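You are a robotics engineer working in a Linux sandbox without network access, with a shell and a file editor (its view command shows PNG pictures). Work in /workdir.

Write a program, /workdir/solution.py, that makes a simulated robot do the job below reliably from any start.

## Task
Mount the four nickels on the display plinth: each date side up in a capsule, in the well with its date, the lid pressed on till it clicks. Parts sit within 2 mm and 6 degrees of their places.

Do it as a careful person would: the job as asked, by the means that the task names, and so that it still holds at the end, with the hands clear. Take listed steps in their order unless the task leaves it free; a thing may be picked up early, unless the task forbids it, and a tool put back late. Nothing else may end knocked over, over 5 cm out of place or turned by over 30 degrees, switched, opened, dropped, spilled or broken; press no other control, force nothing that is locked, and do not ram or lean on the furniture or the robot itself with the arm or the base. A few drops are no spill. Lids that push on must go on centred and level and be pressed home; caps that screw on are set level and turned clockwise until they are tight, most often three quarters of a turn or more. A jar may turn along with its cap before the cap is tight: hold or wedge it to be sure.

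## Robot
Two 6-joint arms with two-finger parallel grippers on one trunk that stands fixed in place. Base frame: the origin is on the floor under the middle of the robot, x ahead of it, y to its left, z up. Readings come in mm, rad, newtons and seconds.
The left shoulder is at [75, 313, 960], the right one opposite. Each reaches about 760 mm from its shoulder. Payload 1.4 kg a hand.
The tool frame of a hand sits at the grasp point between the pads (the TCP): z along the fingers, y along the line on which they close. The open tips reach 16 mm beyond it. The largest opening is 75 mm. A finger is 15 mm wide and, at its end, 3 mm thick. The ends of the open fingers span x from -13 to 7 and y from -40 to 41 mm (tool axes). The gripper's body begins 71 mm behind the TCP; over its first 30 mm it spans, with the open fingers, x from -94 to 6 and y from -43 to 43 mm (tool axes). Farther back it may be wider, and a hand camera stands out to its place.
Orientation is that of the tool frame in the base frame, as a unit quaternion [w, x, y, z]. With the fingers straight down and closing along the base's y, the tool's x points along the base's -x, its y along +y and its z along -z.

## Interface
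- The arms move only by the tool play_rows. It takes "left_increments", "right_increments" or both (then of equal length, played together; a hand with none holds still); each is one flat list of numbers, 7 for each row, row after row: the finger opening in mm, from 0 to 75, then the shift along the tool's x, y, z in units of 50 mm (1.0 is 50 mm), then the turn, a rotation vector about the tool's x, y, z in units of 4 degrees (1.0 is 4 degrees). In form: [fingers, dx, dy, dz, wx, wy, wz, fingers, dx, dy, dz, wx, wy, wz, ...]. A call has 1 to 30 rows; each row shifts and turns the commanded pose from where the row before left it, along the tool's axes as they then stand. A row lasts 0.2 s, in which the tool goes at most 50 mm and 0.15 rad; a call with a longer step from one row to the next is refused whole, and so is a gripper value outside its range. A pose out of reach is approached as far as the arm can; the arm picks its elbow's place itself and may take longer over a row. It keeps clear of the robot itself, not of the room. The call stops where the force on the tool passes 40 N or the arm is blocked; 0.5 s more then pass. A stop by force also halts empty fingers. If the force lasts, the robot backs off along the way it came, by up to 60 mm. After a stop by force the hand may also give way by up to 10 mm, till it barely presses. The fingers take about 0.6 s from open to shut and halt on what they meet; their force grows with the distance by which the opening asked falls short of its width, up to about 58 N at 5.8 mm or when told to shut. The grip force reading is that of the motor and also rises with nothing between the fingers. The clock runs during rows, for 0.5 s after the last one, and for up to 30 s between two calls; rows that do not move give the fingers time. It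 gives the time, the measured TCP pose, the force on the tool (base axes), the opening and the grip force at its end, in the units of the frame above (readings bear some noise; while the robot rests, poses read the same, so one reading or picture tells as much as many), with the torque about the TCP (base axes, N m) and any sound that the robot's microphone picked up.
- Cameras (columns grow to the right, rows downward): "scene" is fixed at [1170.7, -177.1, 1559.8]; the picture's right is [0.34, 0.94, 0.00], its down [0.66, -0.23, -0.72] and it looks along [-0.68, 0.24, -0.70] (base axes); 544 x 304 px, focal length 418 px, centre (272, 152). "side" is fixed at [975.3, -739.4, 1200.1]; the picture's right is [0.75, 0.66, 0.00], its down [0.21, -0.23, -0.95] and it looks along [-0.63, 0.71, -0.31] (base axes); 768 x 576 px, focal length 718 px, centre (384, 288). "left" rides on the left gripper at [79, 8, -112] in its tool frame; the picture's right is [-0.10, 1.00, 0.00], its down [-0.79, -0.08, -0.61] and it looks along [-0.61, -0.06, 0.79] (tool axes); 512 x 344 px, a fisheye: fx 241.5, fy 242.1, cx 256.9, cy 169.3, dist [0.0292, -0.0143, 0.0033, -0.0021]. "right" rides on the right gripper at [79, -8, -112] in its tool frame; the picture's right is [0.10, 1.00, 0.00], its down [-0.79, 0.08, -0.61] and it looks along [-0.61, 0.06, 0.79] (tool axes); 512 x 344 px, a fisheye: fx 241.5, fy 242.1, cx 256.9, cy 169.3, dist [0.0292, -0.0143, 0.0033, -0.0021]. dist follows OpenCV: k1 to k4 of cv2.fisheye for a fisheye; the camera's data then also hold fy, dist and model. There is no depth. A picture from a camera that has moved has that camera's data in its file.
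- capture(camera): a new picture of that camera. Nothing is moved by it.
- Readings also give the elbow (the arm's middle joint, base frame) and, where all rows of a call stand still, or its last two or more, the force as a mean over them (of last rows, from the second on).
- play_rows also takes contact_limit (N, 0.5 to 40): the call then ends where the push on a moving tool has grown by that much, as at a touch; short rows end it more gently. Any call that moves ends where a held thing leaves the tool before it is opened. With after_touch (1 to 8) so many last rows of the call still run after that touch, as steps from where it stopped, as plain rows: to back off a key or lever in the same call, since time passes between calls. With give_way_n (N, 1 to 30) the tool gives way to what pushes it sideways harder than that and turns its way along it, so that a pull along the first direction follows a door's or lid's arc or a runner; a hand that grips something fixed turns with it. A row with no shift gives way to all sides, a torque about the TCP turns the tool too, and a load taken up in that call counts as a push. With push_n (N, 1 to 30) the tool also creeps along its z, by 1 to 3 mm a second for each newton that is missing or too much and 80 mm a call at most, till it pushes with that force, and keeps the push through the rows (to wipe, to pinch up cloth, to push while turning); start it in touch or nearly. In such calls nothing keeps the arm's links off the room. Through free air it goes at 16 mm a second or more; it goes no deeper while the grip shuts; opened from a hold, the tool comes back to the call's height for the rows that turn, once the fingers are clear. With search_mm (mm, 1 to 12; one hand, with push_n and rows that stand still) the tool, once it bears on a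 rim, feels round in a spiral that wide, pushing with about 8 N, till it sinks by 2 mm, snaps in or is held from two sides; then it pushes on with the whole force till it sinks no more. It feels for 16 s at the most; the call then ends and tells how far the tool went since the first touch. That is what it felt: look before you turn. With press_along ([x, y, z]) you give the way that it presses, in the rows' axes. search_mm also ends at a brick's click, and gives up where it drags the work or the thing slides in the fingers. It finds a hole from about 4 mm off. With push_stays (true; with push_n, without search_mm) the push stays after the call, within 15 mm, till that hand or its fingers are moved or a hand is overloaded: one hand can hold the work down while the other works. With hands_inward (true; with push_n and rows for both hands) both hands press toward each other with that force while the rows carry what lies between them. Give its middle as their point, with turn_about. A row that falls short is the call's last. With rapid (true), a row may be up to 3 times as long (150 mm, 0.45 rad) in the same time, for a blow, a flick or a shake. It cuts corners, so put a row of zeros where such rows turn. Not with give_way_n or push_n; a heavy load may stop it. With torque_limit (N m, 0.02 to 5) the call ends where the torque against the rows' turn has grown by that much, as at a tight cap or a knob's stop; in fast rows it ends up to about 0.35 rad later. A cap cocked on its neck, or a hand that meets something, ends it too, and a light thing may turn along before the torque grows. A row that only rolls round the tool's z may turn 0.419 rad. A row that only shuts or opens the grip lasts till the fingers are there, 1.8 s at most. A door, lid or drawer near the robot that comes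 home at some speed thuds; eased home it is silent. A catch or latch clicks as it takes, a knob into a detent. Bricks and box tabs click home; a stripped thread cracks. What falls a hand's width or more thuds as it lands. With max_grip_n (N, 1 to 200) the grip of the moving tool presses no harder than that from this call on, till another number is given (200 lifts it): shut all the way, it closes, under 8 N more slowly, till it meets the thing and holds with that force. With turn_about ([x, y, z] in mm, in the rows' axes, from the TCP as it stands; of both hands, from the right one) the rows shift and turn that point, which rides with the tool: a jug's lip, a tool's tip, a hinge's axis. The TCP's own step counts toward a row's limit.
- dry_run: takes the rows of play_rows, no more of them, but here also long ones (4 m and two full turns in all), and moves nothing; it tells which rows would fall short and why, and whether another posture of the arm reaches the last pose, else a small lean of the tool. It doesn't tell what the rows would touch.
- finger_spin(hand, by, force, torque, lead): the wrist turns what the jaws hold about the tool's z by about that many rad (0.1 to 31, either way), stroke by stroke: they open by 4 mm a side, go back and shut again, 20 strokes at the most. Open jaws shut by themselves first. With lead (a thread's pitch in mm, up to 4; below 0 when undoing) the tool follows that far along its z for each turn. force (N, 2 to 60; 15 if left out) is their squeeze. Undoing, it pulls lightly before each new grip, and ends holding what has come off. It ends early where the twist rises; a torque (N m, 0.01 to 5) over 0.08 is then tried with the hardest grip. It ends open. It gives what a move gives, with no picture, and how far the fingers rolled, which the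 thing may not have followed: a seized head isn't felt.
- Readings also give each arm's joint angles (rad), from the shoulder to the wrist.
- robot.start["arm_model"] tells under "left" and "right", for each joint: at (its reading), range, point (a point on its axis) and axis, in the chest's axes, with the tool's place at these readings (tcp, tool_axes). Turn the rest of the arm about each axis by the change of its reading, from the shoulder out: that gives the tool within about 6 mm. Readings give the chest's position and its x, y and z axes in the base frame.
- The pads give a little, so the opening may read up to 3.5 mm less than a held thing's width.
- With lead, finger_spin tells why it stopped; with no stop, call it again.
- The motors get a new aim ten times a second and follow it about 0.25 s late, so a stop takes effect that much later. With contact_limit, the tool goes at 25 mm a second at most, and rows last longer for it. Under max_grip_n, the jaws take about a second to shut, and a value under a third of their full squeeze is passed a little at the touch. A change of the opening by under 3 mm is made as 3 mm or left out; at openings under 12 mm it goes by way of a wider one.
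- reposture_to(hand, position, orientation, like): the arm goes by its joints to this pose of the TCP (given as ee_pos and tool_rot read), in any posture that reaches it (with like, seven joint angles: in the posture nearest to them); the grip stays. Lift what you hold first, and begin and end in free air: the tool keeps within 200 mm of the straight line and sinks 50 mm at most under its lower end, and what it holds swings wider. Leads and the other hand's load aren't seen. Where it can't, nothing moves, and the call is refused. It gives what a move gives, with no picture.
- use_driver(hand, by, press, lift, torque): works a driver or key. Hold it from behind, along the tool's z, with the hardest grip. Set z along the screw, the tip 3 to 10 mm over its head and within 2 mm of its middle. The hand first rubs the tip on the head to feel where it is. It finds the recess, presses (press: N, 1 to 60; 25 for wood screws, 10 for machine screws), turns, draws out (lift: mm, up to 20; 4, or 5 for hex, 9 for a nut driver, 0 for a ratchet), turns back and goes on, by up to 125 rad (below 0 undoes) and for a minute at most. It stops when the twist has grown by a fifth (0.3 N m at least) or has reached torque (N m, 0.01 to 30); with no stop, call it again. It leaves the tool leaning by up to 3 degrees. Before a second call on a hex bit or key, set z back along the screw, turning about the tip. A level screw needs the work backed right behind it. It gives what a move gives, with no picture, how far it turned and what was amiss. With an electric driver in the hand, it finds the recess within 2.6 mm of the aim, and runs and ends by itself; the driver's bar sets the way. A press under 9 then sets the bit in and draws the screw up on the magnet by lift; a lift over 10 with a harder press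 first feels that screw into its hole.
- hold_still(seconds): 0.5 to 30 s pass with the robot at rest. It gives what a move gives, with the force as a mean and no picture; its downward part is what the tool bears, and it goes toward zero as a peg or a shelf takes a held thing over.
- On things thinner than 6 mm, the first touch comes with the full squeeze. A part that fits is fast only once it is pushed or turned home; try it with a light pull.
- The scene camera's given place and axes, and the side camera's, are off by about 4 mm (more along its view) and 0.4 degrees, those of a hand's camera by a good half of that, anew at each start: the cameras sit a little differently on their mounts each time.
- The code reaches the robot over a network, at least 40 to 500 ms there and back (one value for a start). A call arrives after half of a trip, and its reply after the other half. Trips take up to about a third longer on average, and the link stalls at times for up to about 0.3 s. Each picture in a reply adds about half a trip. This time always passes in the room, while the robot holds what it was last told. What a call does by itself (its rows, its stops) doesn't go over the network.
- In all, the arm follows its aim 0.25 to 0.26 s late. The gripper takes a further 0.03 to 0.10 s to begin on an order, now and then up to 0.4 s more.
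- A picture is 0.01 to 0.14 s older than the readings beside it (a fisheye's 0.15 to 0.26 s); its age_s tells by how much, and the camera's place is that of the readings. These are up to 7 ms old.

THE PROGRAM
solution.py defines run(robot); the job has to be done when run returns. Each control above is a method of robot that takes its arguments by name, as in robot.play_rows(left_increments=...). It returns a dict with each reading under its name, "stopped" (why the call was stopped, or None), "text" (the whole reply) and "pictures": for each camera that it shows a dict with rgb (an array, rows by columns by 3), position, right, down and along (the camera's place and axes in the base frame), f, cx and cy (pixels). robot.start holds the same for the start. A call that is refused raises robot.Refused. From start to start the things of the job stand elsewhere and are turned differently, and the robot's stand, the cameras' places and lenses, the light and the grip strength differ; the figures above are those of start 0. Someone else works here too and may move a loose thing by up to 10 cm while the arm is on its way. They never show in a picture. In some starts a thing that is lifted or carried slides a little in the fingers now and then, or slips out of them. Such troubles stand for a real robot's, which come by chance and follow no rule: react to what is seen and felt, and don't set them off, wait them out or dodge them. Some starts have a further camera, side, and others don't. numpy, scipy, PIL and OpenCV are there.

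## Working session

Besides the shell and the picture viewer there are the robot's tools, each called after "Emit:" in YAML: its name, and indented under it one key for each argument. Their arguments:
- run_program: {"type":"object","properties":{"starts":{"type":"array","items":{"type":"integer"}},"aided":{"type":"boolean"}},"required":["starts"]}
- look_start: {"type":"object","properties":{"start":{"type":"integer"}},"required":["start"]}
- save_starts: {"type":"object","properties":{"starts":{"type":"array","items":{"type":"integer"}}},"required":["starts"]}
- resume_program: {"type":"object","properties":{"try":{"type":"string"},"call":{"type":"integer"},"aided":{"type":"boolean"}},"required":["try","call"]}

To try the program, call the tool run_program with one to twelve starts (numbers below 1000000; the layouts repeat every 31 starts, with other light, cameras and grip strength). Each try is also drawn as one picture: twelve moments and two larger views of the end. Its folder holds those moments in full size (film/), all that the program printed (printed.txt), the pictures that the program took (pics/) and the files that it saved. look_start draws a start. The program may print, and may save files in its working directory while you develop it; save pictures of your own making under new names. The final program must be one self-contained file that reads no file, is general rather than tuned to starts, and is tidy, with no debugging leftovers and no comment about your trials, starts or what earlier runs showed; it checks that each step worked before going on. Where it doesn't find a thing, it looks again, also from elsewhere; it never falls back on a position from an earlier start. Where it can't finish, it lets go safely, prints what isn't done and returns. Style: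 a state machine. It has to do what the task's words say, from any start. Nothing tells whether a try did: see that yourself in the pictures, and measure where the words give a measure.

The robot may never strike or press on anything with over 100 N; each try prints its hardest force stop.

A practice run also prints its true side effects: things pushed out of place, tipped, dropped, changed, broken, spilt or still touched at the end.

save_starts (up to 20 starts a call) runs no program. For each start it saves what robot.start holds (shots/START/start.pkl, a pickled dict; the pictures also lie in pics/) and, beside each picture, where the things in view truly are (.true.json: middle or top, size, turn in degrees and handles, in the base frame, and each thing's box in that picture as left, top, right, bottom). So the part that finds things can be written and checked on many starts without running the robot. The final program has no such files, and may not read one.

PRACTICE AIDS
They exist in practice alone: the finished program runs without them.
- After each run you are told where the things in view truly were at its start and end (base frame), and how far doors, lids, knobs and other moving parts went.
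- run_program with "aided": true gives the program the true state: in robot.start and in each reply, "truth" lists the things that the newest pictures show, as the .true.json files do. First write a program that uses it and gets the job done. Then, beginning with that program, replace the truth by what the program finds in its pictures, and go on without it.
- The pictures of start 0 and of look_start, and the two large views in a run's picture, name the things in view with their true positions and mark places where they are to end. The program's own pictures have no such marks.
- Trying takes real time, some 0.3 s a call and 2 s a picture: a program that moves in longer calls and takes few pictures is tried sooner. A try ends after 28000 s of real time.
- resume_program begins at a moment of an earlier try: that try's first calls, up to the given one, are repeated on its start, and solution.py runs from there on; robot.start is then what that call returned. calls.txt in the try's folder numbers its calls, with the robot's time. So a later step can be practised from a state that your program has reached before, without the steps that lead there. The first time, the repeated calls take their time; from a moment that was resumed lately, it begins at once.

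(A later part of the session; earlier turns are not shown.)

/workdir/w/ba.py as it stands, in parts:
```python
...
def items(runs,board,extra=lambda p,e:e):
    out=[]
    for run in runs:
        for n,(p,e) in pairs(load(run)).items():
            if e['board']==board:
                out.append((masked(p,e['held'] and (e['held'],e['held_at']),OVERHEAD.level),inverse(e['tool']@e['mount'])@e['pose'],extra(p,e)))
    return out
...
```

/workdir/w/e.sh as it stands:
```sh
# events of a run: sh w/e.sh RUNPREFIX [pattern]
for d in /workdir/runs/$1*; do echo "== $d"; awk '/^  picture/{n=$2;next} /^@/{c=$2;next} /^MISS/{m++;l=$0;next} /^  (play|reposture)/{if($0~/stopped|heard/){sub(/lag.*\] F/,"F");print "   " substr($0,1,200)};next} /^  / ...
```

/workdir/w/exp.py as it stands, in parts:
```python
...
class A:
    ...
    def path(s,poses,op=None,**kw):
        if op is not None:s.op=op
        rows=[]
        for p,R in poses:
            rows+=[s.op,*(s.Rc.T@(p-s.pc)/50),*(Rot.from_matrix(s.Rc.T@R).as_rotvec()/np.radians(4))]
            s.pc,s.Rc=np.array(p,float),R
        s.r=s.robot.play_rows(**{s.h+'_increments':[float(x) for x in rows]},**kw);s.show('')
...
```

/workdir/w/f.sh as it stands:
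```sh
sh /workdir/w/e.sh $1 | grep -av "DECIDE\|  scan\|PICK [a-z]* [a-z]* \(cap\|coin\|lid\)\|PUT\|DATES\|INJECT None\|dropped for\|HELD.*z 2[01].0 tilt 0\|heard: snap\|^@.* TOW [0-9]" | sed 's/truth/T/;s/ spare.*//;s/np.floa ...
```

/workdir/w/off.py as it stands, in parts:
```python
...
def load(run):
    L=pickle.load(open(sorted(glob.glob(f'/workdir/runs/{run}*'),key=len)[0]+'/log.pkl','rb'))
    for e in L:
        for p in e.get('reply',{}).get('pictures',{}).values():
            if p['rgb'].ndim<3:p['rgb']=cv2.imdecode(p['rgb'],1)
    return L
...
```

```bash
cd /workdir; cat > w/g.sh <<'EOF'
# terse stray log: sh w/g.sh RUN
sh /workdir/w/f.sh $1 ${2:-120} | grep -av "CHECK.*True\|PRESS\|floor\|SHOVE\|  measure\|TROUBLE put drop\|SPOTS\|PINCH\|SLID\|FREE\|COCKED\|TIPPED"
EOF
sh w/g.sh 059_start1/ ; sh w/g.sh 059_start17; sh w/g.sh 059_start22
```

```text
== /workdir/runs/059_start1/calls.txt
== /workdir/runs/059_start1/film
== /workdir/runs/059_start1/film.png
== /workdir/runs/059_start1/job105.pkl
== /workdir/runs/059_start1/job115.pkl
== /workdir/runs/059_start1/job128.pkl
== /workdir/runs/059_start1/job129.pkl
== /workdir/runs/059_start1/job138.pkl
== /workdir/runs/059_start1/job149.pkl
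== /workdir/runs/059_start1/job150.pkl
== /workdir/runs/059_start1/job162.pkl
== /workdir/runs/059_start1/job163.pkl
== /workdir/runs/059_start1/job175.pkl
== /workdir/runs/059_start1/job177.pkl
== /workdir/runs/059_start1/job179.pkl
== /workdir/runs/059_start1/job188.pkl
== /workdir/runs/059_start1/job20.pkl
== /workdir/runs/059_start1/job201.pkl
== /workdir/runs/059_start1/job214.pkl
== /workdir/runs/059_start1/job215.pkl
== /workdir/runs/059_start1/job225.pkl
== /workdir/runs/059_start1/job227.pkl
== /workdir/runs/059_start1/job229.pkl
== /workdir/runs/059_start1/job238.pkl
== /workdir/runs/059_start1/job24.pkl
== /workdir/runs/059_start1/job242.pkl
== /workdir/runs/059_start1/job248.pkl
== /workdir/runs/059_start1/job250.pkl
== /workdir/runs/059_start1/job252.pkl
== /workdir/runs/059_start1/job267.pkl
== /workdir/runs/059_start1/job273.pkl
== /workdir/runs/059_start1/job279.pkl
== /workdir/runs/059_start1/job281.pkl
== /workdir/runs/059_start1/job283.pkl
== /workdir/runs/059_start1/job288.pkl
== /workdir/runs/059_start1/job297.pkl
== /workdir/runs/059_start1/job299.pkl
== /workdir/runs/059_start1/job301.pkl
== /workdir/runs/059_start1/job310.pkl
== /workdir/runs/059_start1/job312.pkl
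== /workdir/runs/059_start1/job321.pkl
== /workdir/runs/059_start1/job323.pkl
== /workdir/runs/059_start1/job325.pkl
== /workdir/runs/059_start1/job329.pkl
== /workdir/runs/059_start1/job335.pkl
== /workdir/runs/059_start1/job337.pkl
== /workdir/runs/059_start1/job341.pkl
== /workdir/runs/059_start1/job347.pkl
== /workdir/runs/059_start1/job349.pkl
== /workdir/runs/059_start1/job358.pkl
== /workdir/runs/059_start1/job371.pkl
== /workdir/runs/059_start1/job372.pkl
== /workdir/runs/059_start1/job379.pkl
== /workdir/runs/059_start1/job380.pkl
== /workdir/runs/059_start1/job382.pkl
== /workdir/runs/059_start1/job390.pkl
== /workdir/runs/059_start1/job392.pkl
== /workdir/runs/059_start1/job394.pkl
== /workdir/runs/059_start1/job40.pkl
== /workdir/runs/059_start1/job407.pkl
== /workdir/runs/059_start1/job411.pkl
== /workdir/runs/059_start1/job417.pkl
== /workdir/runs/059_start1/job419.pkl
== /workdir/runs/059_start1/job421.pkl
== /workdir/runs/059_start1/job425.pkl
== /workdir/runs/059_start1/job431.pkl
== /workdir/runs/059_start1/job433.pkl
== /workdir/runs/059_start1/job435.pkl
== /workdir/runs/059_start1/job439.pkl
== /workdir/runs/059_start1/job445.pkl
== /workdir/runs/059_start1/job447.pkl
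== /workdir/runs/059_start1/job449.pkl
== /workdir/runs/059_start1/job453.pkl
== /workdir/runs/059_start1/job459.pkl
== /workdir/runs/059_start1/job461.pkl
== /workdir/runs/059_start1/job463.pkl
== /workdir/runs/059_start1/job476.pkl
== /workdir/runs/059_start1/job488.pkl
== /workdir/runs/059_start1/job489.pkl
== /workdir/runs/059_start1/job491.pkl
== /workdir/runs/059_start1/job493.pkl
== /workdir/runs/059_start1/job51.pkl
== /workdir/runs/059_start1/job512.pkl
== /workdir/runs/059_start1/job513.pkl
== /workdir/runs/059_start1/job532.pkl
== /workdir/runs/059_start1/job547.pkl
== /workdir/runs/059_start1/job548.pkl
== /workdir/runs/059_start1/job556.pkl
== /workdir/runs/059_start1/job558.pkl
== /workdir/runs/059_start1/job560.pkl
== /workdir/runs/059_start1/job61.pkl
== /workdir/runs/059_start1/job62.pkl
== /workdir/runs/059_start1/job71.pkl
== /workdir/runs/059_start1/job73.pkl
== /workdir/runs/059_start1/job75.pkl
== /workdir/runs/059_start1/job82.pkl
== /workdir/runs/059_start1/job88.pkl
== /workdir/runs/059_start1/job94.pkl
== /workdir/runs/059_start1/job98.pkl
== /workdir/runs/059_start1/log.pkl
== /workdir/runs/059_start1/out.txt
== /workdir/runs/059_start1/pics
== /workdir/runs/059_start1/printed.txt
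== /workdir/runs/059_start1/solution.py
== /workdir/runs/059_start17
@72/27 INJECT coin [541.9 51.6 777.1 ] plinth [65.7 -18.0]
@76/29 FOUND [541.1 48.5 15.6 ] T modern nickel [533.0, 49.0, 779.0] tilt 0
@84/29 PICK coin left table [541.1 48.5 15.6 ]
@84/31  FACE 0.5 1 False
@88/32 RUB [-13.5 -13.5 0. ] [-13.5 -9.0 -1.6] (2 [0.1 -0.6 0.6 ])
@94/33 AUDIT capsule True [-0.2 -0.2 -0. ] T cap z 18.0 tilt 0 [0.1 0.2]
@96/33 PICK coin left table [531.3 40.2 18.3]
@96/36 HELD [-1.2 0. -1.7] 0.0 T modern nickel [525.0, 42.0, 779.0] tilt 0
@96/36 TROUBLE pick the coin is not gripped
@113/39 FOUND [535.9 45.8 17.2] T modern nickel [527.0, 46.0, 779.0] tilt 0
@117/40 AUDIT capsule True [-0.1 -0.1 -0. ] T cap z 18.0 tilt 0 [0.9 1.4]
@119/40 PICK coin left table [535.9 45.8 17.2]
@119/42  FACE 0.7 1 False
@123/43 RUB [-8.3 -4.8 0. ] [-8.9 -2.7 -0.5] (3 [0.0 0.2 1.0])
@130/44 AUDIT capsule True [-0.1 -0.1 -0. ] T cap z 18.0 tilt 0 [0.9 1.4]
@132/44 PICK coin left table [530.8 44.9 16.5]
@132/46  FACE 0.7 1 False
@136/47 RUB [-6.7 -6.7 0. ] [-8.6 -3.9 -0.8] (2 [-1.1 -0.7 -0.2 ])
@142/48 AUDIT capsule True [-0.1 -0.1 -0. ] T cap z 18.0 tilt 0 [0.9 1.4]
@144/48 PICK coin left table [528.7 43.0 16.9]
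@144/51 HELD [-1.2 0. -1.5] 0.0 T modern nickel [523.0, 45.0, 779.0] tilt 0
@144/51 TROUBLE pick the coin is not gripped
@156/53 FOUND [539. 43.0 8.7] T modern nickel [530.0, 44.0, 779.0] tilt 0
@164/54 AUDIT capsule True [-0.1 -0.2 -0. ] T cap z 18.0 tilt 0 [0.9 1.4]
@166/54 PICK coin left table [539. 43.0 8.7]
@166/56  FACE 0.6 1 False
@170/57 RUB [-13.5 -13.5 0. ] [-10.6 -7.7 2.8] (3 [1.7 0.6 1.2])
@177/58 AUDIT capsule True [-0.1 -0.1 -0. ] T cap z 18.0 tilt 0 [0.9 1.4]
@179/58 PICK coin left table [528.7 35.8 13.2 ]
@179/61 HELD [-1.3 0. -0.2] 0.0 T modern nickel [524.0, 37.0, 779.0] tilt 0
@179/61 TROUBLE pick the coin is not gripped
@195/64 FOUND [542.4 36.6 16.7] T modern nickel [533.0, 37.0, 779.0] tilt 0
@199/65 AUDIT capsule True [-0.1 -0.2 -0. ] T cap z 18.0 tilt 0 [1.1 0.4]
@201/65 PICK coin left table [542.4 36.6 16.7]
@201/67  FACE 0.7 1 False
@205/68 RUB [-8.3 -4.8 0. ] [-8.9 -0.6 -1.0] (4 [-1.0 1.4 -1.1])
@213/69 AUDIT capsule True [-0.0 -0.2 -0. ] T cap z 18.0 tilt 0 [1.1 0.4]
@215/69 PICK coin left table [536.9 36.2 17.0]
@215/72 HELD [-1.5 0. -1.0] 0.0 T modern nickel [531.0, 38.0, 779.0] tilt 0
@215/72 TROUBLE pick the coin is not gripped
@227/74 FOUND [545.9 36. 13.3] T modern nickel [537.0, 36.0, 779.0] tilt 0
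@235/75 AUDIT capsule True [-0.1 -0.2 -0. ] T cap z 18.0 tilt 0 [0.1 0.2]
@248/78 INJECT capsule [570.4 133.8 788.0] plinth [-20.1 -1.3]
@256/81 FOUND [579.4 142.5 14.4] T cap [567.0, 146.0, 781.0] tilt 0
@260/81 PICK capsule left table [579.4 142.5 14.4]
@260/84 HELD [-0.5 0. 0.0] 30.4 T cap [567.0, 146.0, 781.0] tilt 0
@294/91 INJECT coin [525.3 130.5 798.8] plinth [-12.7 -44.8]
@298/93 FOUND [494.5 139.4 -0.8] T shiny nickel [484.0, 143.0, 761.0] tilt 180
@306/93 PICK coin left table [494.5 139.4 -0.8]
@306/95  FACE 0.3 1 True
@310/96 RUB [2.4 9.2 0. ] [-0.1 2.7 0.5] (3 [0.5 -1.3 1.8])
@317/96 PICK coin left table [497.4 145.7 0.3]
@317/98  FACE 0.3 1 True
@321/99 RUB [0. 40. 0.] [1.0 38.1 0.9 ] (2 [-0.8 -0.2 -0.4])
@327/99 PICK coin left table [500.0 167.1 0.0]
@327/101  FACE 0.3 1 True
@327/102  FACE 0.3 1 True
@327/102 HELD [-2.2 0. 0.3] 19.9 T shiny nickel [492.0, 178.0, 761.0] tilt 180
@362/112 FOUND [432.4 -25.4 -6.4] T shiny nickel [425.0, -27.0, 761.0] tilt 0
@369/112 PICK coin left table [432.4 -25.4 -6.4]
@369/115 HELD [-1.0 0. 0.0] 0.0 T dark war nickel [443.0, 41.0, 780.0] tilt 0
@369/115 TROUBLE pick the coin is not gripped
@385/118 FOUND [419.2 -105.5 -4.9] T shiny nickel [411.0, -104.0, 761.0] tilt 0
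@389/118 PICK coin left table [419.2 -105.5 -4.9]
@389/120  FACE 0.4 0.3 False
@389/121  FACE 0.4 0.3 False
@389/121 HELD [-1.9 0. 0.1] 19.9 T shiny nickel [411.0, -104.0, 761.0] tilt 0
@481/149 INJECT coin [470.8 61.1 802.4] coin [53.0 32.0]
@485/151 FOUND [476.2 140.2 6.5 ] T old nickel [463.0, 144.0, 769.0] tilt 0
@493/151 PICK coin left table [476.2 140.2 6.5 ]
@493/153  FACE 0.3 1 True
@497/154 RUB [2.4 9.2 0. ] [-2.1 9.3 1.6] (2 [-1.2 -0.4 -1.6])
@503/154 PICK coin left table [476.6 146.5 8.3]
@507/157 RUB [16.6 9.6 0. ] [10.8 13.5 -3.6] (2 [-1.3 -0.1 -2.0])
@513/157 PICK coin left table [486.5 147.2 8.1]
@513/159  FACE 0.4 1 False
@517/160 RUB [2.4 9.2 0. ] [-2.4 9.8 -0.4] (3 [0.9 1.3 1.0])
@524/160 PICK coin left table [478.2 148.8 11.0]
@528/163 RUB [9.6 0. 0. ] [3.3 0.4 -0.9] (2 [-1.1 -0.0 -0.4])
@534/163 PICK coin left table [482.7 142.0 10.2]
@534/166 HELD [-1.7 0. 0.1] 20.2 T old nickel [463.0, 145.0, 769.0] tilt 3
== /workdir/runs/059_start22
@70/24 INJECT coin [341.9 -42.8 794.7] coin [61.3 36.6]
@74/26 FOUND [348.8 -42.4 -2.9] T dark war nickel [351.0, -41.0, 761.0] tilt 180
@82/26 PICK coin left table [348.8 -42.4 -2.9]
@82/28  FACE 0.3 1 True
@86/29 RUB [38.4 0. 0. ] [36.3 3.3 1.8] (2 [-0.4 0.1 -0.3])
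@92/29 PICK coin left table [374.6 -45.2 -3.4]
@92/31  FACE 0.3 1 True
@96/32 RUB [9.6 0. 0. ] [7.5 3.5 2.7] (2 [-0.1 0.5 0.9])
@102/32 PICK coin left table [384.2 -43.4 -2.2]
@102/35  FACE 0.3 1 True
@102/36  FACE 0.3 1 True
@102/36 HELD [0.4 0. -0.2] 19.8 T dark war nickel [386.0, -38.0, 761.0] tilt 180
@144/48 FOUND [355.0 -119.4 -2.6] T dark war nickel [355.0, -114.0, 761.0] tilt 0
@156/48 PICK coin left table [355.0 -119.4 -2.6]
@156/50  FACE 0.7 0.3 False
@156/51  FACE 0.7 0.3 False
@156/51 HELD [0.3 0. 0.6] 19.8 T dark war nickel [355.0, -114.0, 761.0] tilt 0
@216/67 INJECT coin [334.4 83.1 810.0] coin [-63.4 17.2]
@220/69 FOUND [345.3 72.2 6.6 ] T shiny nickel [344.0, 77.0, 769.0] tilt 180
@228/69 PICK coin left table [345.3 72.2 6.6 ]
@228/71  FACE 0.1 1 True
@232/72 RUB [7.4 -27.8 0. ] [3.6 -16.7 0.4] (2 [1.4 -0.5 0.5])
@238/72 PICK coin left table [351.6 52.8 7.1]
@238/74  FACE 0.2 1 True
@242/75 RUB [7.4 27.8 0. ] [5.7 22.0 0.9] (2 [-1.2 1.2 0.1])
@248/75 PICK coin left table [353.2 89.6 6.1]
@252/78 RUB [13.5 -13.5 0. ] [-0.7 2.3 -4.0] (2 [0.7 0.0 -0.6 ])
@258/78 PICK coin left table [353.7 101.7 7.3 ]
@258/81 HELD [-1.0 0. -0.0] 11.2 T shiny nickel [354.0, 78.0, 766.0] tilt 147
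@258/81 TROUBLE pick the coin is not gripped
@274/84 FOUND [358.0 73.7 0.3] T shiny nickel [356.0, 81.0, 766.0] tilt 154
@278/84 PICK coin left table [358.0 73.7 0.3]
@278/86  FACE 0.4 1 True
@282/87 RUB [40. 0. 0.] [35.2 0.5 -6.0] (3 [0.2 -0.5 0.5])
@289/87 PICK coin left table [386.9 74.6 6.9]
@289/89  FACE 0.4 1 True
@293/90 RUB [40. 0. 0.] [35.4 -0.3 -5.1] (2 [-0.3 0.5 -0.2])
@299/90 PICK coin left table [385.1 74.1 -1.5 ]
@299/92  FACE 0.4 1 True
@303/93 RUB [40. 0. 0.] [35.6 1.3 -6.4] (2 [-0.2 -0.1 0.1])
@309/93 PICK coin left table [386.2 75.2 5.5]
@309/95  FACE 0.4 1 True
@313/96 RUB [40. 0. 0.] [35.8 0.1 -5.1] (2 [0.6 -0.5 0.0])
@319/96 PICK coin left table [385.9 75.9 4.9 ]
@319/98  FACE 0.4 1 True
@319/99  FACE 0.4 1 False
@319/99 HELD [-2.1 0. 2. ] 0.0 T shiny nickel [355.0, 81.0, 765.0] tilt 154
@319/99 TROUBLE pick the coin is not gripped
@330/101 FOUND [363.1 67.0 -2.2] T shiny nickel [358.0, 77.0, 761.0] tilt 180
@364/111 HELD [0.1 0. 0.5] 12.2 T old nickel z 9.0 tilt 180 (5 [0.8 -0.5 0.2])
@364/111 TROUBLE pick the coin is not gripped
@375/117 FOUND [339.6 25.8 2.6] T old nickel [338.0, 32.0, 769.0] tilt 180
@392/117 PICK coin left table [339.6 25.8 2.6]
@396/120 RUB [14.4 -24.9 0. ] [9.6 -23.6 -0.3] (2 [-0.8 0.9 -1.7])
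@402/120 PICK coin left table [351.5 8.4 6.5]
@406/123 RUB [14.4 -24.9 0. ] [7.4 -15.3 0.4] (3 [-0.5 1.1 -0.1])
@413/123 PICK coin left table [351.7 6.2 7.0]
@417/126 RUB [14.4 -24.9 0. ] [7.7 -16.2 -1.2] (2 [0.8 -0.8 0.7])
@423/126 PICK coin left table [354.9 3.7 7.6]
@427/129 RUB [20.3 -20.3 0. ] [13.6 -18.1 -3.8] (2 [-1.7 0.7 -0.6])
@433/129 PICK coin left table [361.6 2.1 7.4 ]
@433/132 HELD [0.3 0. 0.6] 0.0 T old nickel [344.0, 20.0, 769.0] tilt 177
@433/132 TROUBLE pick the coin is not gripped
@449/136 FOUND [346.6 20.6 7.2 ] T old nickel [344.0, 23.0, 769.0] tilt 179
@456/136 PICK coin left table [346.6 20.6 7.2 ]
@460/139 RUB [33.2 -19.2 0. ] [26.4 -20.1 -5.2] (2 [0.6 -0.2 0.0])
@466/139 PICK coin left table [370.2 6.4 7.9]
@470/142 RUB [20.3 -20.3 0. ] [12.6 -20.2 -4.6] (2 [-0.6 -0.6 -0.9])
@476/142 PICK coin left table [363.3 6.1 8.6]
@481/145 RUB [38.6 10.3 0. ] [31.4 16.2 -3.4] (2 [-0.0 -0.9 -1.6])
@487/145 PICK coin left table [379.9 26.1 2.6]
@491/148 RUB [38.6 10.3 0. ] [30.1 16.6 -6.8] (3 [0.2 -0.7 -1.5])
@508/152 INJECT capsule [465.1 59.7 791.0] plinth [-58.1 -7.8]
@512/154 FOUND [466.2 62. 15.7] T cap [467.0, 68.0, 783.0] tilt 8
@520/154 PICK capsule left table [466.2 62. 15.7]
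@524/157 RUB [-6.7 6.7 0. ] [-6.2 5.4 -2.7] (2 [0.3 0.1 0.2])
@530/158 AUDIT capsule True [-0.0 -0.8 -0. ] T cap z 18.0 tilt 0 [-0.6 -0.2]
@532/159 AUDIT capsule True [0.3 -0.3 -0. ] T cap z 18.0 tilt 0 [-0.8 0.3]
@534/159 PICK capsule left table [460.8 65.8 19.0]
@538/162 RUB [-8.3 4.8 0. ] [-7.7 2.5 -2.9] (2 [-0.3 -0.1 -0.9 ])
@544/163 AUDIT capsule True [0.0 -0.8 -0. ] T cap z 18.0 tilt 0 [-0.6 -0.2]
@546/164 AUDIT capsule True [0.2 -0.3 -0. ] T cap z 18.0 tilt 0 [-0.8 0.3]
@548/164 PICK capsule left table [457.5 67.7 18.3]
@548/167 HELD [-2.3 0. -0.0] 30.4 T cap [461.0, 73.0, 783.0] tilt 7awk: fatal: cannot open file `/workdir/runs/059_start1/calls.txt/out.txt' for reading: Not a directory
awk: fatal: cannot open file `/workdir/runs/059_start1/film/out.txt' for reading: No such file or directory
awk: fatal: cannot open file `/workdir/runs/059_start1/film.png/out.txt' for reading: Not a directory
awk: fatal: cannot open file `/workdir/runs/059_start1/job105.pkl/out.txt' for reading: Not a directory
awk: fatal: cannot open file `/workdir/runs/059_start1/job115.pkl/out.txt' for reading: Not a directory
awk: fatal: cannot open file `/workdir/runs/059_start1/job128.pkl/out.txt' for reading: Not a directory
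awk: fatal: cannot open file `/workdir/runs/059_start1/job129.pkl/out.txt' for reading: Not a directory
awk: fatal: cannot open file `/workdir/runs/059_start1/job138.pkl/out.txt' for reading: Not a directory
awk: fatal: cannot open file `/workdir/runs/059_start1/job149.pkl/out.txt' for reading: Not a directory
awk: fatal: cannot open file `/workdir/runs/059_start1/job150.pkl/out.txt' for reading: Not a directory
awk: fatal: cannot open file `/workdir/runs/059_start1/job162.pkl/out.txt' for reading: Not a directory
awk: fatal: cannot open file `/workdir/runs/059_start1/job163.pkl/out.txt' for reading: Not a directory
awk: fatal: cannot open file `/workdir/runs/059_start1/job175.pkl/out.txt' for reading: Not a directory
awk: fatal: cannot open file `/workdir/runs/059_start1/job177.pkl/out.txt' for reading: Not a directory
awk: fatal: cannot open file `/workdir/runs/059_start1/job179.pkl/out.txt' for reading: Not a directory
awk: fatal: cannot open file `/workdir/runs/059_start1/job188.pkl/out.txt' for reading: Not a directory
awk: fatal: cannot open file `/workdir/runs/059_start1/job20.pkl/out.txt' for reading: Not a directory
awk: fatal: cannot open file `/workdir/runs/059_start1/job201.pkl/out.txt' for reading: Not a directory
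awk: fatal: cannot open file `/workdir/runs/059_start1/job214.pkl/out.txt' for reading: Not a directory
awk: fatal: cannot open file `/workdir/runs/059_start1/job215.pkl/out.txt' for reading: Not a directory
awk: fatal: cannot open file `/workdir/runs/059_start1/job225.pkl/out.txt' for reading: Not a directory
awk: fatal: cannot open file `/workdir/runs/059_start1/job227.pkl/out.txt' for reading: Not a directory
awk: fatal: cannot open file `/workdir/runs/059_start1/job229.pkl/out.txt' for reading: Not a directory
awk: fatal: cannot open file `/workdir/runs/059_start1/job238.pkl/out.txt' for reading: Not a directory
awk: fatal: cannot open file `/workdir/runs/059_start1/job24.pkl/out.txt' for reading: Not a directory
awk: fatal: cannot open file `/workdir/runs/059_start1/job242.pkl/out.txt' for reading: Not a directory
awk: fatal: cannot open file `/workdir/runs/059_start1/job248.pkl/out.txt' for reading: Not a directory
awk: fatal: cannot open file `/workdir/runs/059_start1/job250.pkl/out.txt' for reading: Not a directory
awk: fatal: cannot open file `/workdir/runs/059_start1/job252.pkl/out.txt' for reading: Not a directory
awk: fatal: cannot open file `/workdir/runs/059_start1/job267.pkl/out.txt' for reading: Not a directory
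awk: fatal: cannot open file `/workdir/runs/059_start1/job273.pkl/out.txt' for reading: Not a directory
awk: fatal: cannot open file `/workdir/runs/059_start1/job279.pkl/out.txt' for reading: Not a directory
awk: fatal: cannot open file `/workdir/runs/059_start1/job281.pkl/out.txt' for reading: Not a directory
awk: fatal: cannot open file `/workdir/runs/059_start1/job283.pkl/out.txt' for reading: Not a directory
awk: fatal: cannot open file `/workdir/runs/059_start1/job288.pkl/out.txt' for reading: Not a directory
awk: fatal: cannot open file `/workdir/runs/059_start1/job297.pkl/out.txt' for reading: Not a directory
awk: fatal: cannot open file `/workdir/runs/059_start1/job299.pkl/out.txt' for reading: Not a directory
awk: fatal: cannot open file `/workdir/runs/059_start1/job301.pkl/out.txt' for reading: Not a directory
awk: fatal: cannot open file `/workdir/runs/059_start1/job310.pkl/out.txt' for reading: Not a directory
awk: fatal: cannot open file `/workdir/runs/059_start1/job312.pkl/out.txt' for reading: Not a directory
awk: fatal: cannot open file `/workdir/runs/059_start1/job321.pkl/out.txt' for reading: Not a directory
awk: fatal: cannot open file `/workdir/runs/059_start1/job323.pkl/out.txt' for reading: Not a directory
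awk: fatal: cannot open file `/workdir/runs/059_start1/job325.pkl/out.txt' for reading: Not a directory
awk: fatal: cannot open file `/workdir/runs/059_start1/job329.pkl/out.txt' for reading: Not a directory
awk: fatal: cannot open file `/workdir/runs/059_start1/job335.pkl/out.txt' for reading: Not a directory
awk: fatal: cannot open file `/workdir/runs/059_start1/job337.pkl/out.txt' for reading: Not a directory
awk: fatal: cannot open file `/workdir/runs/059_start1/job341.pkl/out.txt' for reading: Not a directory
awk: fatal: cannot open file `/workdir/runs/059_start1/job347.pkl/out.txt' for reading: Not a directory
awk: fatal: cannot open file `/workdir/runs/059_start1/job349.pkl/out.txt' for reading: Not a directory
awk: fatal: cannot open file `/workdir/runs/059_start1/job358.pkl/out.txt' for reading: Not a directory
awk: fatal: cannot open file `/workdir/runs/059_start1/job371.pkl/out.txt' for reading: Not a directory
awk: fatal: cannot open file `/workdir/runs/059_start1/job372.pkl/out.txt' for reading: Not a directory
awk: fatal: cannot open file `/workdir/runs/059_start1/job379.pkl/out.txt' for reading: Not a directory
awk: fatal: cannot open file `/workdir/runs/059_start1/job380.pkl/out.txt' for reading: Not a directory
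awk: fatal: cannot open file `/workdir/runs/059_start1/job382.pkl/out.txt' for reading: Not a directory
awk: fatal: cannot open file `/workdir/runs/059_start1/job390.pkl/out.txt' for reading: Not a directory
awk: fatal: cannot open file `/workdir/runs/059_start1/job392.pkl/out.txt' for reading: Not a directory
awk: fatal: cannot open file `/workdir/runs/059_start1/job394.pkl/out.txt' for reading: Not a directory
awk: fatal: cannot open file `/workdir/runs/059_start1/job40.pkl/out.txt' for reading: Not a directory
awk: fatal: cannot open file `/workdir/runs/059_start1/job407.pkl/out.txt' for reading: Not a directory
awk: fatal: cannot open file `/workdir/runs/059_start1/job411.pkl/out.txt' for reading: Not a directory
awk: fatal: cannot open file `/workdir/runs/059_start1/job417.pkl/out.txt' for reading: Not a directory
awk: fatal: cannot open file `/workdir/runs/059_start1/job419.pkl/out.txt' for reading: Not a directory
awk: fatal: cannot open file `/workdir/runs/059_start1/job421.pkl/out.txt' for reading: Not a directory
awk: fatal: cannot open file `/workdir/runs/059_start1/job425.pkl/out.txt' for reading: Not a directory
awk: fatal: cannot open file `/workdir/runs/059_start1/job431.pkl/out.txt' for reading: Not a directory
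awk: fatal: cannot open file `/workdir/runs/059_start1/job433.pkl/out.txt' for reading: Not a directory
awk: fatal: cannot open file `/workdir/runs/059_start1/job435.pkl/out.txt' for reading: Not a directory
awk: fatal: cannot open file `/workdir/runs/059_start1/job439.pkl/out.txt' for reading: Not a directory
awk: fatal: cannot open file `/workdir/runs/059_start1/job445.pkl/out.txt' for reading: Not a directory
awk: fatal: cannot open file `/workdir/runs/059_start1/job447.pkl/out.txt' for reading: Not a directory
awk: fatal: cannot open file `/workdir/runs/059_start1/job449.pkl/out.txt' for reading: Not a directory
awk: fatal: cannot open file `/workdir/runs/059_start1/job453.pkl/out.txt' for reading: Not a directory
awk: fatal: cannot open file `/workdir/runs/059_start1/job459.pkl/out.txt' for reading: Not a directory
awk: fatal: cannot open file `/workdir/runs/059_start1/job461.pkl/out.txt' for reading: Not a directory
awk: fatal: cannot open file `/workdir/runs/059_start1/job463.pkl/out.txt' for reading: Not a directory
awk: fatal: cannot open file `/workdir/runs/059_start1/job476.pkl/out.txt' for reading: Not a directory
awk: fatal: cannot open file `/workdir/runs/059_start1/job488.pkl/out.txt' for reading: Not a directory
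awk: fatal: cannot open file `/workdir/runs/059_start1/job489.pkl/out.txt' for reading: Not a directory
awk: fatal: cannot open file `/workdir/runs/059_start1/job491.pkl/out.txt' for reading: Not a directory
awk: fatal: cannot open file `/workdir/runs/059_start1/job493.pkl/out.txt' for reading: Not a directory
awk: fatal: cannot open file `/workdir/runs/059_start1/job51.pkl/out.txt' for reading: Not a directory
awk: fatal: cannot open file `/workdir/runs/059_start1/job512.pkl/out.txt' for reading: Not a directory
awk: fatal: cannot open file `/workdir/runs/059_start1/job513.pkl/out.txt' for reading: Not a directory
awk: fatal: cannot open file `/workdir/runs/059_start1/job532.pkl/out.txt' for reading: Not a directory
awk: fatal: cannot open file `/workdir/runs/059_start1/job547.pkl/out.txt' for reading: Not a directory
awk: fatal: cannot open file `/workdir/runs/059_start1/job548.pkl/out.txt' for reading: Not a directory
awk: fatal: cannot open file `/workdir/runs/059_start1/job556.pkl/out.txt' for reading: Not a directory
awk: fatal: cannot open file `/workdir/runs/059_start1/job558.pkl/out.txt' for reading: Not a directory
awk: fatal: cannot open file `/workdir/runs/059_start1/job560.pkl/out.txt' for reading: Not a directory
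awk: fatal: cannot open file `/workdir/runs/059_start1/job61.pkl/out.txt' for reading: Not a directory
awk: fatal: cannot open file `/workdir/runs/059_start1/job62.pkl/out.txt' for reading: Not a directory
awk: fatal: cannot open file `/workdir/runs/059_start1/job71.pkl/out.txt' for reading: Not a directory
awk: fatal: cannot open file `/workdir/runs/059_start1/job73.pkl/out.txt' for reading: Not a directory
awk: fatal: cannot open file `/workdir/runs/059_start1/job75.pkl/out.txt' for reading: Not a directory
awk: fatal: cannot open file `/workdir/runs/059_start1/job82.pkl/out.txt' for reading: Not a directory
awk: fatal: cannot open file `/workdir/runs/059_start1/job88.pkl/out.txt' for reading: Not a directory
awk: fatal: cannot open file `/workdir/runs/059_start1/job94.pkl/out.txt' for reading: Not a directory
awk: fatal: cannot open file `/workdir/runs/059_start1/job98.pkl/out.txt' for reading: Not a directory
awk: fatal: cannot open file `/workdir/runs/059_start1/log.pkl/out.txt' for reading: Not a directory
awk: fatal: cannot open file `/workdir/runs/059_start1/out.txt/out.txt' for reading: Not a directory
awk: fatal: cannot open file `/workdir/runs/059_start1/pics/out.txt' for reading: No such file or directory
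awk: fatal: cannot open file `/workdir/runs/059_start1/printed.txt/out.txt' for reading: Not a directory
awk: fatal: cannot open file `/workdir/runs/059_start1/solution.py/out.txt' for reading: Not a directory
```

```bash
cd /workdir; sed -i 's#for d in /workdir/runs/$1\*; do#for d in $(ls -d /workdir/runs/$1 2>/dev/null || ls -d /workdir/runs/$1*); do#' w/e.sh; cat > w/x.sh <<'EOF'
# detail between pictures: sh w/x.sh RUN from to
awk -v a=$2 -v b=$3 '/^  picture/{n=$2} n>=a&&n<=b' /workdir/runs/$1/out.txt | grep -av "^@\|DECIDE\|surprise\|^  sight\|follow" | sed 's/lag.*op/op/;s/\(\.[0-9][0-9]\)[0-9]*/\1/g;s/  */ /g;s/\[ /[/g' | cut -c1-110
EOF
sh w/x.sh 059_start17 34 36; cat w/pm.py
```

```text
 picture 34
 locate coin 179 0.85 [0.04 -0.04 -0.2 ] [-0.02 0.06 0. ] [0.08 0.08 -0.01 0. ]
 locate plinth 406 0.96 [-0.01 -0.01 0.02] [0.03 -0.01 -0. ] [0.28 -0.04 -0.08 -0.03]
 scan 0.5 1 [536.55 55.98 18.33]
 measure 0.33 0.33 0.1 0.0 0 [536.55 55.5 15.14]
 scan 0.26 1 [514.05 36.48 18.33]
 measure 0.42 0.42 -0.34 0.0 0 [513.84 36.85 18.06]
 scan 0.23 1 [535.05 51.48 18.33]
 measure 0.36 0.19 -0.64 0.0 0 [535.17 51.17 17.74]
 scan 0.45 1 [536.55 55.98 18.33]
 measure 0.33 0.33 0.1 0.0 0 [536.55 55.5 15.14]
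 scan 0.39 1 [509.55 34.98 18.33]
 measure 0.29 0.29 -0.24 0.0 0 [509.14 34. 19.66]
 scan 0.29 1 [538.05 58.98 18.33]
 measure 0.35 0.15 -0.65 0.0 0 [536.83 57.81 17.01]
 scan 0.55 0.7 [508.05 36.48 18.33]
 measure 0.4 0.4 0.1 44.08 0 [508.77 36.47 18.03]
 scan 0.48 0.85 [536.55 55.98 18.33]
 measure 0.5 0.5 0.19 21.42 0 [536.49 55.15 19.25]
 scan 0.35 0.7 [536.55 61.98 18.33]
 measure 0.86 0.12 -0.14 49.99 0 [535.81 60.87 17.52]
 play l 206.6 tip [531.67 40.15 789.27] op 33.8 0.0 
MISS [0.38 -0.08 1.94]
 picture 35
MISS [0.38 -0.08 1.94]
 measure 0.29 0.29 -0.07 0.0 0 [533.81 40.43 20.48]
 play l 210.3 tip [530.6 41.27 779.48] op 33.8 0.0 
MISS [-0.7 1.04 -1.85]
 play l 213.7 tip [531.93 39.97 780.89] op 33.8 0.0 
MISS [0.63 -0.26 -0.45]
 picture 36
MISS [0.63 -0.26 -0.45]
 measure 0.29 0.29 -0.33 0.0 0 [531.7 40.43 21.81]
 play l 215.9 tip [528.41 41.04 776.67] op 33.8 0.1 
 play l 218.7 tip [530.1 39.89 778.44] op 0.0 23.2 
HELD [-1.22 0. -1.77] 0.0 truth modern nickel [525.0, 42.0, 779.0] tilt 0
 play l 219.9 tip [528.96 38.88 776.81] op 32.0 0.1 
TROUBLE pick the coin is not gripped
 play l 221.1 tip [527.92 41.39 776.82] op 42.0 0.0 
 play l 223.7 tip [526.43 41.65 804.72] op 42.0 0.0 
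 play l 226.8 tip [444.46 86.91 825.19] op 42.0 0.1 
 play l 230.4 tip [443.43 89.17 908.25] op 42.0 0.0 
 play l 237.2 tip [255.09 451.63 962.93] op 42.0 0.0 
 play l 238.4 tip [252.15 452.31 963.67] op 42.0 0.0 
# montage of a run's saved pictures: python w/pm.py RUNDIR crop scale cols from to [step]
import sys,glob,cv2,numpy as np
d=sys.argv[1];crop={'full':(0,344,0,512),'top':(0,230,0,512),'tip':(85,185,197,317),'mid':(50,200,157,357)}[sys.argv[2]];sc=float(sys.argv[3]);cols=int(sys.argv[4])
F=[f for f in sorted(glob.glob(f'/workdir/runs/{d}/pics/*.png'),key=lambda f:int(f.split('/')[-1].split('_')[0])) if int(sys.argv[5])<=int(f.split('/')[-1].split('_')[0])<=int(sys.argv[6])][::int((sys.argv+[1])[7])]
T=[]
for f in F:
    im=cv2.imread(f)
    if 'scene' in f: im=cv2.resize(im,(crop[3]-crop[2],crop[1]-crop[0]))
    else: im=im[crop[0]:crop[1],crop[2]:crop[3]]
    im=cv2.resize(im,None,fx=sc,fy=sc,interpolation=cv2.INTER_CUBIC);cv2.putText(im,f.split('/')[-1][:-4],(3,14),0,.5,(0,255,0));T.append(im)
while len(T)%cols:T.append(T[0]*0)
cv2.imwrite('/workdir/w/m.png',np.vstack([np.hstack(T[i:i+cols]) for i in range(0,len(T),cols)]));print(len(F))
```

```bash
cd /workdir; cat > w/v.py <<'EOF'
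# montage of logged pictures: python w/v.py RUN:n,n,n RUN:n ...   (crop around the fingertips)
import sys,pickle,cv2,numpy as np
sys.path.insert(0,'/workdir/w');from lib import *
T=[]
for a in sys.argv[1:]:
    d,ns=a.split(':');L=pickle.load(open(f'/workdir/runs/{d}/log.pkl','rb'))
    for e in L:
        if e['kind']=='picture' and str(e['n']) in ns.split(','):
            (k,p),=e['reply']['pictures'].items();im=cv2.imdecode(p['rgb'],1)[...,::-1]
            im=cv2.resize(np.ascontiguousarray(im[40:210,157:357]),None,fx=1.7,fy=1.7,interpolation=cv2.INTER_CUBIC)
            cv2.putText(im,f"{d[9:]}:{e['n']}",(3,14),0,.5,(0,255,0));T.append(im)
c=min(4,len(T))
while len(T)%c:T.append(T[0]*0)
cv2.imwrite('/workdir/w/m.png',np.vstack([np.hstack(T[i:i+c]) for i in range(0,len(T),c)]))
EOF
python w/v.py 059_start17:31,34,36,49 059_start22:74,76,78,86,90,118,121,140
```

```text
(no output)
```

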